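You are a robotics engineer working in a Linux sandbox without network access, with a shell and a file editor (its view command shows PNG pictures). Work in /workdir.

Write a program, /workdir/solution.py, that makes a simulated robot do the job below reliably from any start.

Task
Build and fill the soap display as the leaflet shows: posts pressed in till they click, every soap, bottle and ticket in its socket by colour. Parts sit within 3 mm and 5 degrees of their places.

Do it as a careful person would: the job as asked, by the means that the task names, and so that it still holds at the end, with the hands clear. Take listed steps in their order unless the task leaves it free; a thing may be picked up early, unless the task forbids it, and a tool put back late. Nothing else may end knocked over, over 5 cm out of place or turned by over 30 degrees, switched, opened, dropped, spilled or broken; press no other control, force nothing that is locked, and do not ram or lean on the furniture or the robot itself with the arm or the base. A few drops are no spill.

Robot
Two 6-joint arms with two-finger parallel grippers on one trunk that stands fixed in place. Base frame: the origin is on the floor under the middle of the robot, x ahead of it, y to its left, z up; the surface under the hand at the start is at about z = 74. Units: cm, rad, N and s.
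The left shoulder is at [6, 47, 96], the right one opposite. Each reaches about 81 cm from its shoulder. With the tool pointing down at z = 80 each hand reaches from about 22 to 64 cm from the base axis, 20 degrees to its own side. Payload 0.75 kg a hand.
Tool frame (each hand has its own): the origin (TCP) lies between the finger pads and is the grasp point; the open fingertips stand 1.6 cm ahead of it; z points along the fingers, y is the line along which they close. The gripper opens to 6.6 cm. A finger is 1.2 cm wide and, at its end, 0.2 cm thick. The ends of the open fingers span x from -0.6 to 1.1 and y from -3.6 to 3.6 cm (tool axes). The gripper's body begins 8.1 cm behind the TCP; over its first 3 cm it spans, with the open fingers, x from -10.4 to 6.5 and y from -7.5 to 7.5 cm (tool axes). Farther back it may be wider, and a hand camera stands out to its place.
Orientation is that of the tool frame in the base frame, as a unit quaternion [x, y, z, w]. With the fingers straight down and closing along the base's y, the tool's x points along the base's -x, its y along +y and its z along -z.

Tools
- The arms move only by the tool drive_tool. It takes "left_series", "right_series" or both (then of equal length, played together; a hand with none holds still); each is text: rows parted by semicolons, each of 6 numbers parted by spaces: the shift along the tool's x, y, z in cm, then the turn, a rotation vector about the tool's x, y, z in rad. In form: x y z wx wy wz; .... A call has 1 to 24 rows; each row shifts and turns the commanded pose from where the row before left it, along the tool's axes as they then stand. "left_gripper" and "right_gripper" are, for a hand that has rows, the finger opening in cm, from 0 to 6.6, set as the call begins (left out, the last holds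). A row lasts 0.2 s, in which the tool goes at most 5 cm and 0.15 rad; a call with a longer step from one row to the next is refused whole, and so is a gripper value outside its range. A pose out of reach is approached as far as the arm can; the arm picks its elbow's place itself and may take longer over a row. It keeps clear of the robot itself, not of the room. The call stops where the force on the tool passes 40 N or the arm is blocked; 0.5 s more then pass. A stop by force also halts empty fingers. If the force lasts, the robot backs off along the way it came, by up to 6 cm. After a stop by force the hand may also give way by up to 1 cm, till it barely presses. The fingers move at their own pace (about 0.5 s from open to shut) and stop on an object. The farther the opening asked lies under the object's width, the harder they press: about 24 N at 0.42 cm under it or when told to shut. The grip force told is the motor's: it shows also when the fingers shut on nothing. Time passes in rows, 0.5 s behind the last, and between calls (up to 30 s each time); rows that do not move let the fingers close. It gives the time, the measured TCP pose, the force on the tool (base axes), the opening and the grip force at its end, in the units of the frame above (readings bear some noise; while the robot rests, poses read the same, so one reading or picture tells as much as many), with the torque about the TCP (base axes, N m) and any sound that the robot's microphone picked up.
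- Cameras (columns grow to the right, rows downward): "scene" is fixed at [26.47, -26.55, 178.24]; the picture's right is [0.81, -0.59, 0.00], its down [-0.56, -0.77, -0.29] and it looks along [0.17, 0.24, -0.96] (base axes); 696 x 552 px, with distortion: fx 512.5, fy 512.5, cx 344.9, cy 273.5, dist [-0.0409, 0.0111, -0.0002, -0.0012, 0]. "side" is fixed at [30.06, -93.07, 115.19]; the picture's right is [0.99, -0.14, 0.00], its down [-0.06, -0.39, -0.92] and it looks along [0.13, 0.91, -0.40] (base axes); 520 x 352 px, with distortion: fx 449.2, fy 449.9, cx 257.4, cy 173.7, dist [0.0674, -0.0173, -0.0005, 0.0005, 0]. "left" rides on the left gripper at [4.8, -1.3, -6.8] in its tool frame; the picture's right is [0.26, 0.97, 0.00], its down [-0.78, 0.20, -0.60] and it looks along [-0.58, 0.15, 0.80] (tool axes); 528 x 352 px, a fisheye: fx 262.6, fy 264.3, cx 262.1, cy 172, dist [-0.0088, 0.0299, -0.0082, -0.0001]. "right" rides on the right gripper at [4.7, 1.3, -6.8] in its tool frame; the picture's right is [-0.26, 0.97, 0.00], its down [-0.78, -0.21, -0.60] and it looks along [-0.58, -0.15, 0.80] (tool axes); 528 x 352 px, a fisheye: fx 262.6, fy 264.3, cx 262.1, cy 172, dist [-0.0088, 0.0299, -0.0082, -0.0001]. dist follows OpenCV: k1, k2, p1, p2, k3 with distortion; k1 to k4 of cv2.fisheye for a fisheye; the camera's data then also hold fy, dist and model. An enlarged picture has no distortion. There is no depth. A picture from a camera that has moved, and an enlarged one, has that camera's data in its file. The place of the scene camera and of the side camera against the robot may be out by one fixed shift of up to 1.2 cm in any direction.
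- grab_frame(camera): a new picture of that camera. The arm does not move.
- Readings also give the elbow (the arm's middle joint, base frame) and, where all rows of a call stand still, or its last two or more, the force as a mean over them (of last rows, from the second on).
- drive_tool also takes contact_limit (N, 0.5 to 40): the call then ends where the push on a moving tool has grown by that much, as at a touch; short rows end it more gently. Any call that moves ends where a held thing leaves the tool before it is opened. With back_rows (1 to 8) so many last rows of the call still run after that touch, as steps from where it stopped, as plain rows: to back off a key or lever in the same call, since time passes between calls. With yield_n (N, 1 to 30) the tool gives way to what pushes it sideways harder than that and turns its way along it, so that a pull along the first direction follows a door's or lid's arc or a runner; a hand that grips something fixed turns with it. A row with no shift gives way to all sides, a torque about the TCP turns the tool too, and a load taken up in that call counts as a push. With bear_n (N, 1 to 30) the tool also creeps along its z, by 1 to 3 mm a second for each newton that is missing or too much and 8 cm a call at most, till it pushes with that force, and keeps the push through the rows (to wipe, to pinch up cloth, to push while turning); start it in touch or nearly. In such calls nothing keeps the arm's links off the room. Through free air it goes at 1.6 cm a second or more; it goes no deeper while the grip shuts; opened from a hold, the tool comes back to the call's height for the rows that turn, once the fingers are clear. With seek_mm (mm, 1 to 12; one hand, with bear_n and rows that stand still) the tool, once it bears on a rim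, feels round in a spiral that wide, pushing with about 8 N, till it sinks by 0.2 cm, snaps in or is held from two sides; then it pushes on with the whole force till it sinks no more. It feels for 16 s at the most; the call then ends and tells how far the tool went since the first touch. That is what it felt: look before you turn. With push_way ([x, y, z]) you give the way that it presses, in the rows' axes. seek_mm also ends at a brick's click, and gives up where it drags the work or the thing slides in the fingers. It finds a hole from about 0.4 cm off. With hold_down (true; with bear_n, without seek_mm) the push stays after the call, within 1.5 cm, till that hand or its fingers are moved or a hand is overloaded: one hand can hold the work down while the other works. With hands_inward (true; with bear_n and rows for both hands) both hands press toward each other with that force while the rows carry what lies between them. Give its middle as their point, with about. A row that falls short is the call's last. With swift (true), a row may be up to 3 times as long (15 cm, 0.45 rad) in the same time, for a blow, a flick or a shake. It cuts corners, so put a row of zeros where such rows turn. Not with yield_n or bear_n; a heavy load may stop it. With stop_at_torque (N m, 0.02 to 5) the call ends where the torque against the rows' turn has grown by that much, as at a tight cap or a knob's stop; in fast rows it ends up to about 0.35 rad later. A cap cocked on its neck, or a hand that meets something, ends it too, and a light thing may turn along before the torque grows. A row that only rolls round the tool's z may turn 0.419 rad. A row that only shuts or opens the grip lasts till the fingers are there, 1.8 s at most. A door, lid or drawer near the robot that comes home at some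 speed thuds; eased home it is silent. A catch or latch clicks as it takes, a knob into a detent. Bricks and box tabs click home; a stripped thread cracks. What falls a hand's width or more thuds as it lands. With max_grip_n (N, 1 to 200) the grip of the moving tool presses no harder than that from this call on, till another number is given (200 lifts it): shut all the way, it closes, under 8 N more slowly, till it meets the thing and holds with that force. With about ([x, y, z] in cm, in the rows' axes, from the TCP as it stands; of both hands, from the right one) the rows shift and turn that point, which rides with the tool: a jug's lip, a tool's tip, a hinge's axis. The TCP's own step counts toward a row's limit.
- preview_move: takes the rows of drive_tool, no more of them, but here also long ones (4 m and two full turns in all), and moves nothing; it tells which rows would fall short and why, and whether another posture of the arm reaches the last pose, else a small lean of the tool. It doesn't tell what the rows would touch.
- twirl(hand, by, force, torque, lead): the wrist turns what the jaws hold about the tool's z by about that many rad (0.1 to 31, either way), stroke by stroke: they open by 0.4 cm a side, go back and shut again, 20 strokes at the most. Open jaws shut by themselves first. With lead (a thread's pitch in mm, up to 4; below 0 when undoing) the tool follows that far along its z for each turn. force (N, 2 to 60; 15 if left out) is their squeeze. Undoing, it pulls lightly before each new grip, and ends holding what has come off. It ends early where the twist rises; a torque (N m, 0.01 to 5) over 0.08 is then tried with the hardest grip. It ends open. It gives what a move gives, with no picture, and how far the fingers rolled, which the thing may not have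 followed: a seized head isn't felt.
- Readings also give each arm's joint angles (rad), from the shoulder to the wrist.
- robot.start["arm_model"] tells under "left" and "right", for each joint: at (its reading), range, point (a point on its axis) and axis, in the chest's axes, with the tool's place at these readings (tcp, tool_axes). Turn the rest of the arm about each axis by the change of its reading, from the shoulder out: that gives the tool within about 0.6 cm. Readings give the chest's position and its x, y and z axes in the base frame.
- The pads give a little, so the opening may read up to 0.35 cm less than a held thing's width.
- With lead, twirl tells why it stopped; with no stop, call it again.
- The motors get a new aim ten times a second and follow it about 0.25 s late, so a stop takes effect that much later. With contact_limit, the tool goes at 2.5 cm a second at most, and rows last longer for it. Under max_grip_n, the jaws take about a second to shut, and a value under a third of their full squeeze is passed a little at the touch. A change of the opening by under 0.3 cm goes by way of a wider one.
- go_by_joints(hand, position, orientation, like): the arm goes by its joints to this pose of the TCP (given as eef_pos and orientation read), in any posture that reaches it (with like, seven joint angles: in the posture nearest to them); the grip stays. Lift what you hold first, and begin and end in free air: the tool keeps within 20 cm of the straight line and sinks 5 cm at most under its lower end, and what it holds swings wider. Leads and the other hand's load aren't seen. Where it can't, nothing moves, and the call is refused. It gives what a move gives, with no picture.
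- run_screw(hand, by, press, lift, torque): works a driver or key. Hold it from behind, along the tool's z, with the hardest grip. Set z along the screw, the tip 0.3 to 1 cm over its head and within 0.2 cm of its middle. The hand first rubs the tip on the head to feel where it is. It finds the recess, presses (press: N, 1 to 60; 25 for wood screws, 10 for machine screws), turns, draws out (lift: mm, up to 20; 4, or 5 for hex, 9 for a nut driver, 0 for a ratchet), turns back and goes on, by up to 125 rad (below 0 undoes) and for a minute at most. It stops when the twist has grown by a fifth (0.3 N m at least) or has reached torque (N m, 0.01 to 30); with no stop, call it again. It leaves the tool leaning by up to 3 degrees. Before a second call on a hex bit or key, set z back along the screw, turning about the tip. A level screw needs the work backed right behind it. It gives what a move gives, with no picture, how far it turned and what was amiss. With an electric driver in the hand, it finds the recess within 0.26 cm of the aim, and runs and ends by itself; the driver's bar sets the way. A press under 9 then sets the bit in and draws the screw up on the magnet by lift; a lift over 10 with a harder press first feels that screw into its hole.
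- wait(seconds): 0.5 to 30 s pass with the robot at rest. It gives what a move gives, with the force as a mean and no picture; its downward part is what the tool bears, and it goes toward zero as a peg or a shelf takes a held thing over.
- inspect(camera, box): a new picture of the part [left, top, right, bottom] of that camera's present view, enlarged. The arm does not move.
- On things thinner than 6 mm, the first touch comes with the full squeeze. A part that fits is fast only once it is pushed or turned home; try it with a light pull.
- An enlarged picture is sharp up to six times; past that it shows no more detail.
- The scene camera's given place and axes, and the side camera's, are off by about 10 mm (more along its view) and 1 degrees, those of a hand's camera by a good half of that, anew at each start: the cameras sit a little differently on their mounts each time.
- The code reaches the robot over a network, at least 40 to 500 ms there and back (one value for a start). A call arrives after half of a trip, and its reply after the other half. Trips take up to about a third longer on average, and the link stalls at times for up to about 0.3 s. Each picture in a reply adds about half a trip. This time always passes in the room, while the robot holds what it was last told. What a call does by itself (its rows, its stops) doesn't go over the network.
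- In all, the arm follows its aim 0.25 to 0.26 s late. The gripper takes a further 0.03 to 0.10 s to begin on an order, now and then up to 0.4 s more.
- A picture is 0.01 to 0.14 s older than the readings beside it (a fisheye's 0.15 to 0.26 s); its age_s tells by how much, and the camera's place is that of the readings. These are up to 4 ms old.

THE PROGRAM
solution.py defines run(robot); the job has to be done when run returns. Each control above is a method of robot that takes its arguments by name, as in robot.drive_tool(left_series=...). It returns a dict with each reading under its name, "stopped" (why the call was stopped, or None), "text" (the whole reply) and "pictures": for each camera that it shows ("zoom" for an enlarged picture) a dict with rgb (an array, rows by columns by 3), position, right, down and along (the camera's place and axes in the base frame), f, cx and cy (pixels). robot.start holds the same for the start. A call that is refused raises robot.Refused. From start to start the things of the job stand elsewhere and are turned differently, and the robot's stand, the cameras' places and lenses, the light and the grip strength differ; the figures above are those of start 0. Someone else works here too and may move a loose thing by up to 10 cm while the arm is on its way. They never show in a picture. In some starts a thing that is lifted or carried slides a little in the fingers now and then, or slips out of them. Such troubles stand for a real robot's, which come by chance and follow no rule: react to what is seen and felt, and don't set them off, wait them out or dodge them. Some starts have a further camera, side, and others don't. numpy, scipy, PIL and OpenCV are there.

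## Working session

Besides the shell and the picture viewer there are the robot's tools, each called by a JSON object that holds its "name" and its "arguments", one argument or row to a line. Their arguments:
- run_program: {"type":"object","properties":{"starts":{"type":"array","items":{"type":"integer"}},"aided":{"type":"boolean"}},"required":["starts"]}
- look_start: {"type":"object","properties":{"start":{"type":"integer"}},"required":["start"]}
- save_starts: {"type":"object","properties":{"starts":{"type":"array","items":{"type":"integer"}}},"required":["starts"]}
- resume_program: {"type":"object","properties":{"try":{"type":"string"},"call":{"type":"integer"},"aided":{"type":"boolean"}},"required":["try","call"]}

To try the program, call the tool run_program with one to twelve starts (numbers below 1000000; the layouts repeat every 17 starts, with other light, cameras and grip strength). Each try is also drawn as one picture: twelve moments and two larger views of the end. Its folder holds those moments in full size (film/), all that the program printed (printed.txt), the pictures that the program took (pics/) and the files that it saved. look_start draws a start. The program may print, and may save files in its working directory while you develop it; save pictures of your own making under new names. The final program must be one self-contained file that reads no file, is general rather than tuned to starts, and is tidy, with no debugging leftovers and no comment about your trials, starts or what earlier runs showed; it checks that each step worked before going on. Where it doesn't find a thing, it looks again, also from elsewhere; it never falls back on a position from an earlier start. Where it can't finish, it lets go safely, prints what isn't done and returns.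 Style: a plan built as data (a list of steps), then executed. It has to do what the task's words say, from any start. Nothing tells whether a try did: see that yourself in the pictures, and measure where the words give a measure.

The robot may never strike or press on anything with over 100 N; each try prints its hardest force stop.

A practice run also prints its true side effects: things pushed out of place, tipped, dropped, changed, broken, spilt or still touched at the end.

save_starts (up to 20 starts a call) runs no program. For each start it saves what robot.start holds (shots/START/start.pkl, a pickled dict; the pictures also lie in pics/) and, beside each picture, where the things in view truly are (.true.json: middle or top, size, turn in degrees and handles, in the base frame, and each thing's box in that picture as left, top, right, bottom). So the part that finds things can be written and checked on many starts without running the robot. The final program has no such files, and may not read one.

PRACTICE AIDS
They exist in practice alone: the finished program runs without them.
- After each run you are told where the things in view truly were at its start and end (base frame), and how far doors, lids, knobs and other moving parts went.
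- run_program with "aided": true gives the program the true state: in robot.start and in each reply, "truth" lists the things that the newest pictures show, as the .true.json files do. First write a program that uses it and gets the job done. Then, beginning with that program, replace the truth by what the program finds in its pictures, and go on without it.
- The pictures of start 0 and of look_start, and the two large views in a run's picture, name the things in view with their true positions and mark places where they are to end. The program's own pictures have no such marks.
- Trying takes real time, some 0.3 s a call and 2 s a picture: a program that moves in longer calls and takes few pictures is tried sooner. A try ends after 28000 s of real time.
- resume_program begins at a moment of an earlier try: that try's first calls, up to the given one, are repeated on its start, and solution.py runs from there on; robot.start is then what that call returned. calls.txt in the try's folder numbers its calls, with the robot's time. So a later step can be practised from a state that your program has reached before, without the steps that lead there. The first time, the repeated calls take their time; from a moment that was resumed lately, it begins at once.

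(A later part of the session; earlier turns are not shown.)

View /workdir/v/a.png

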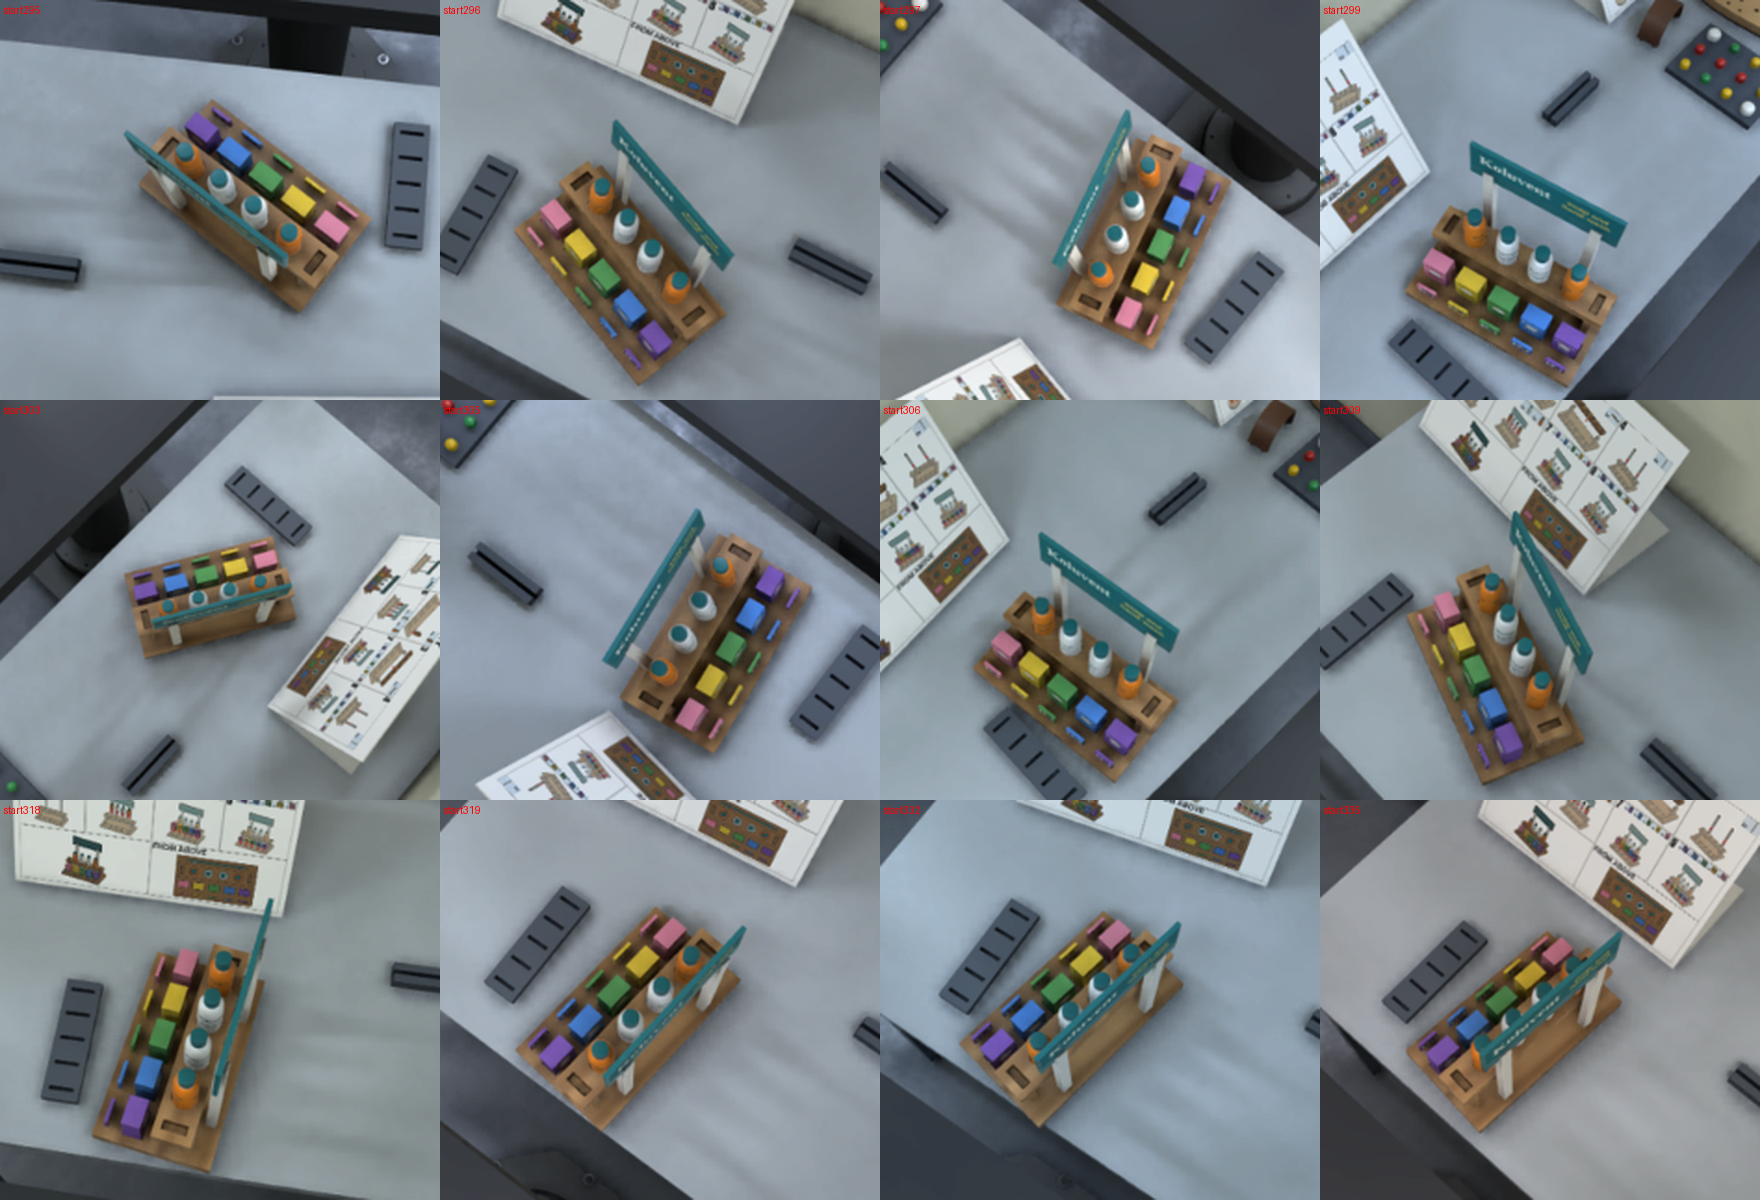

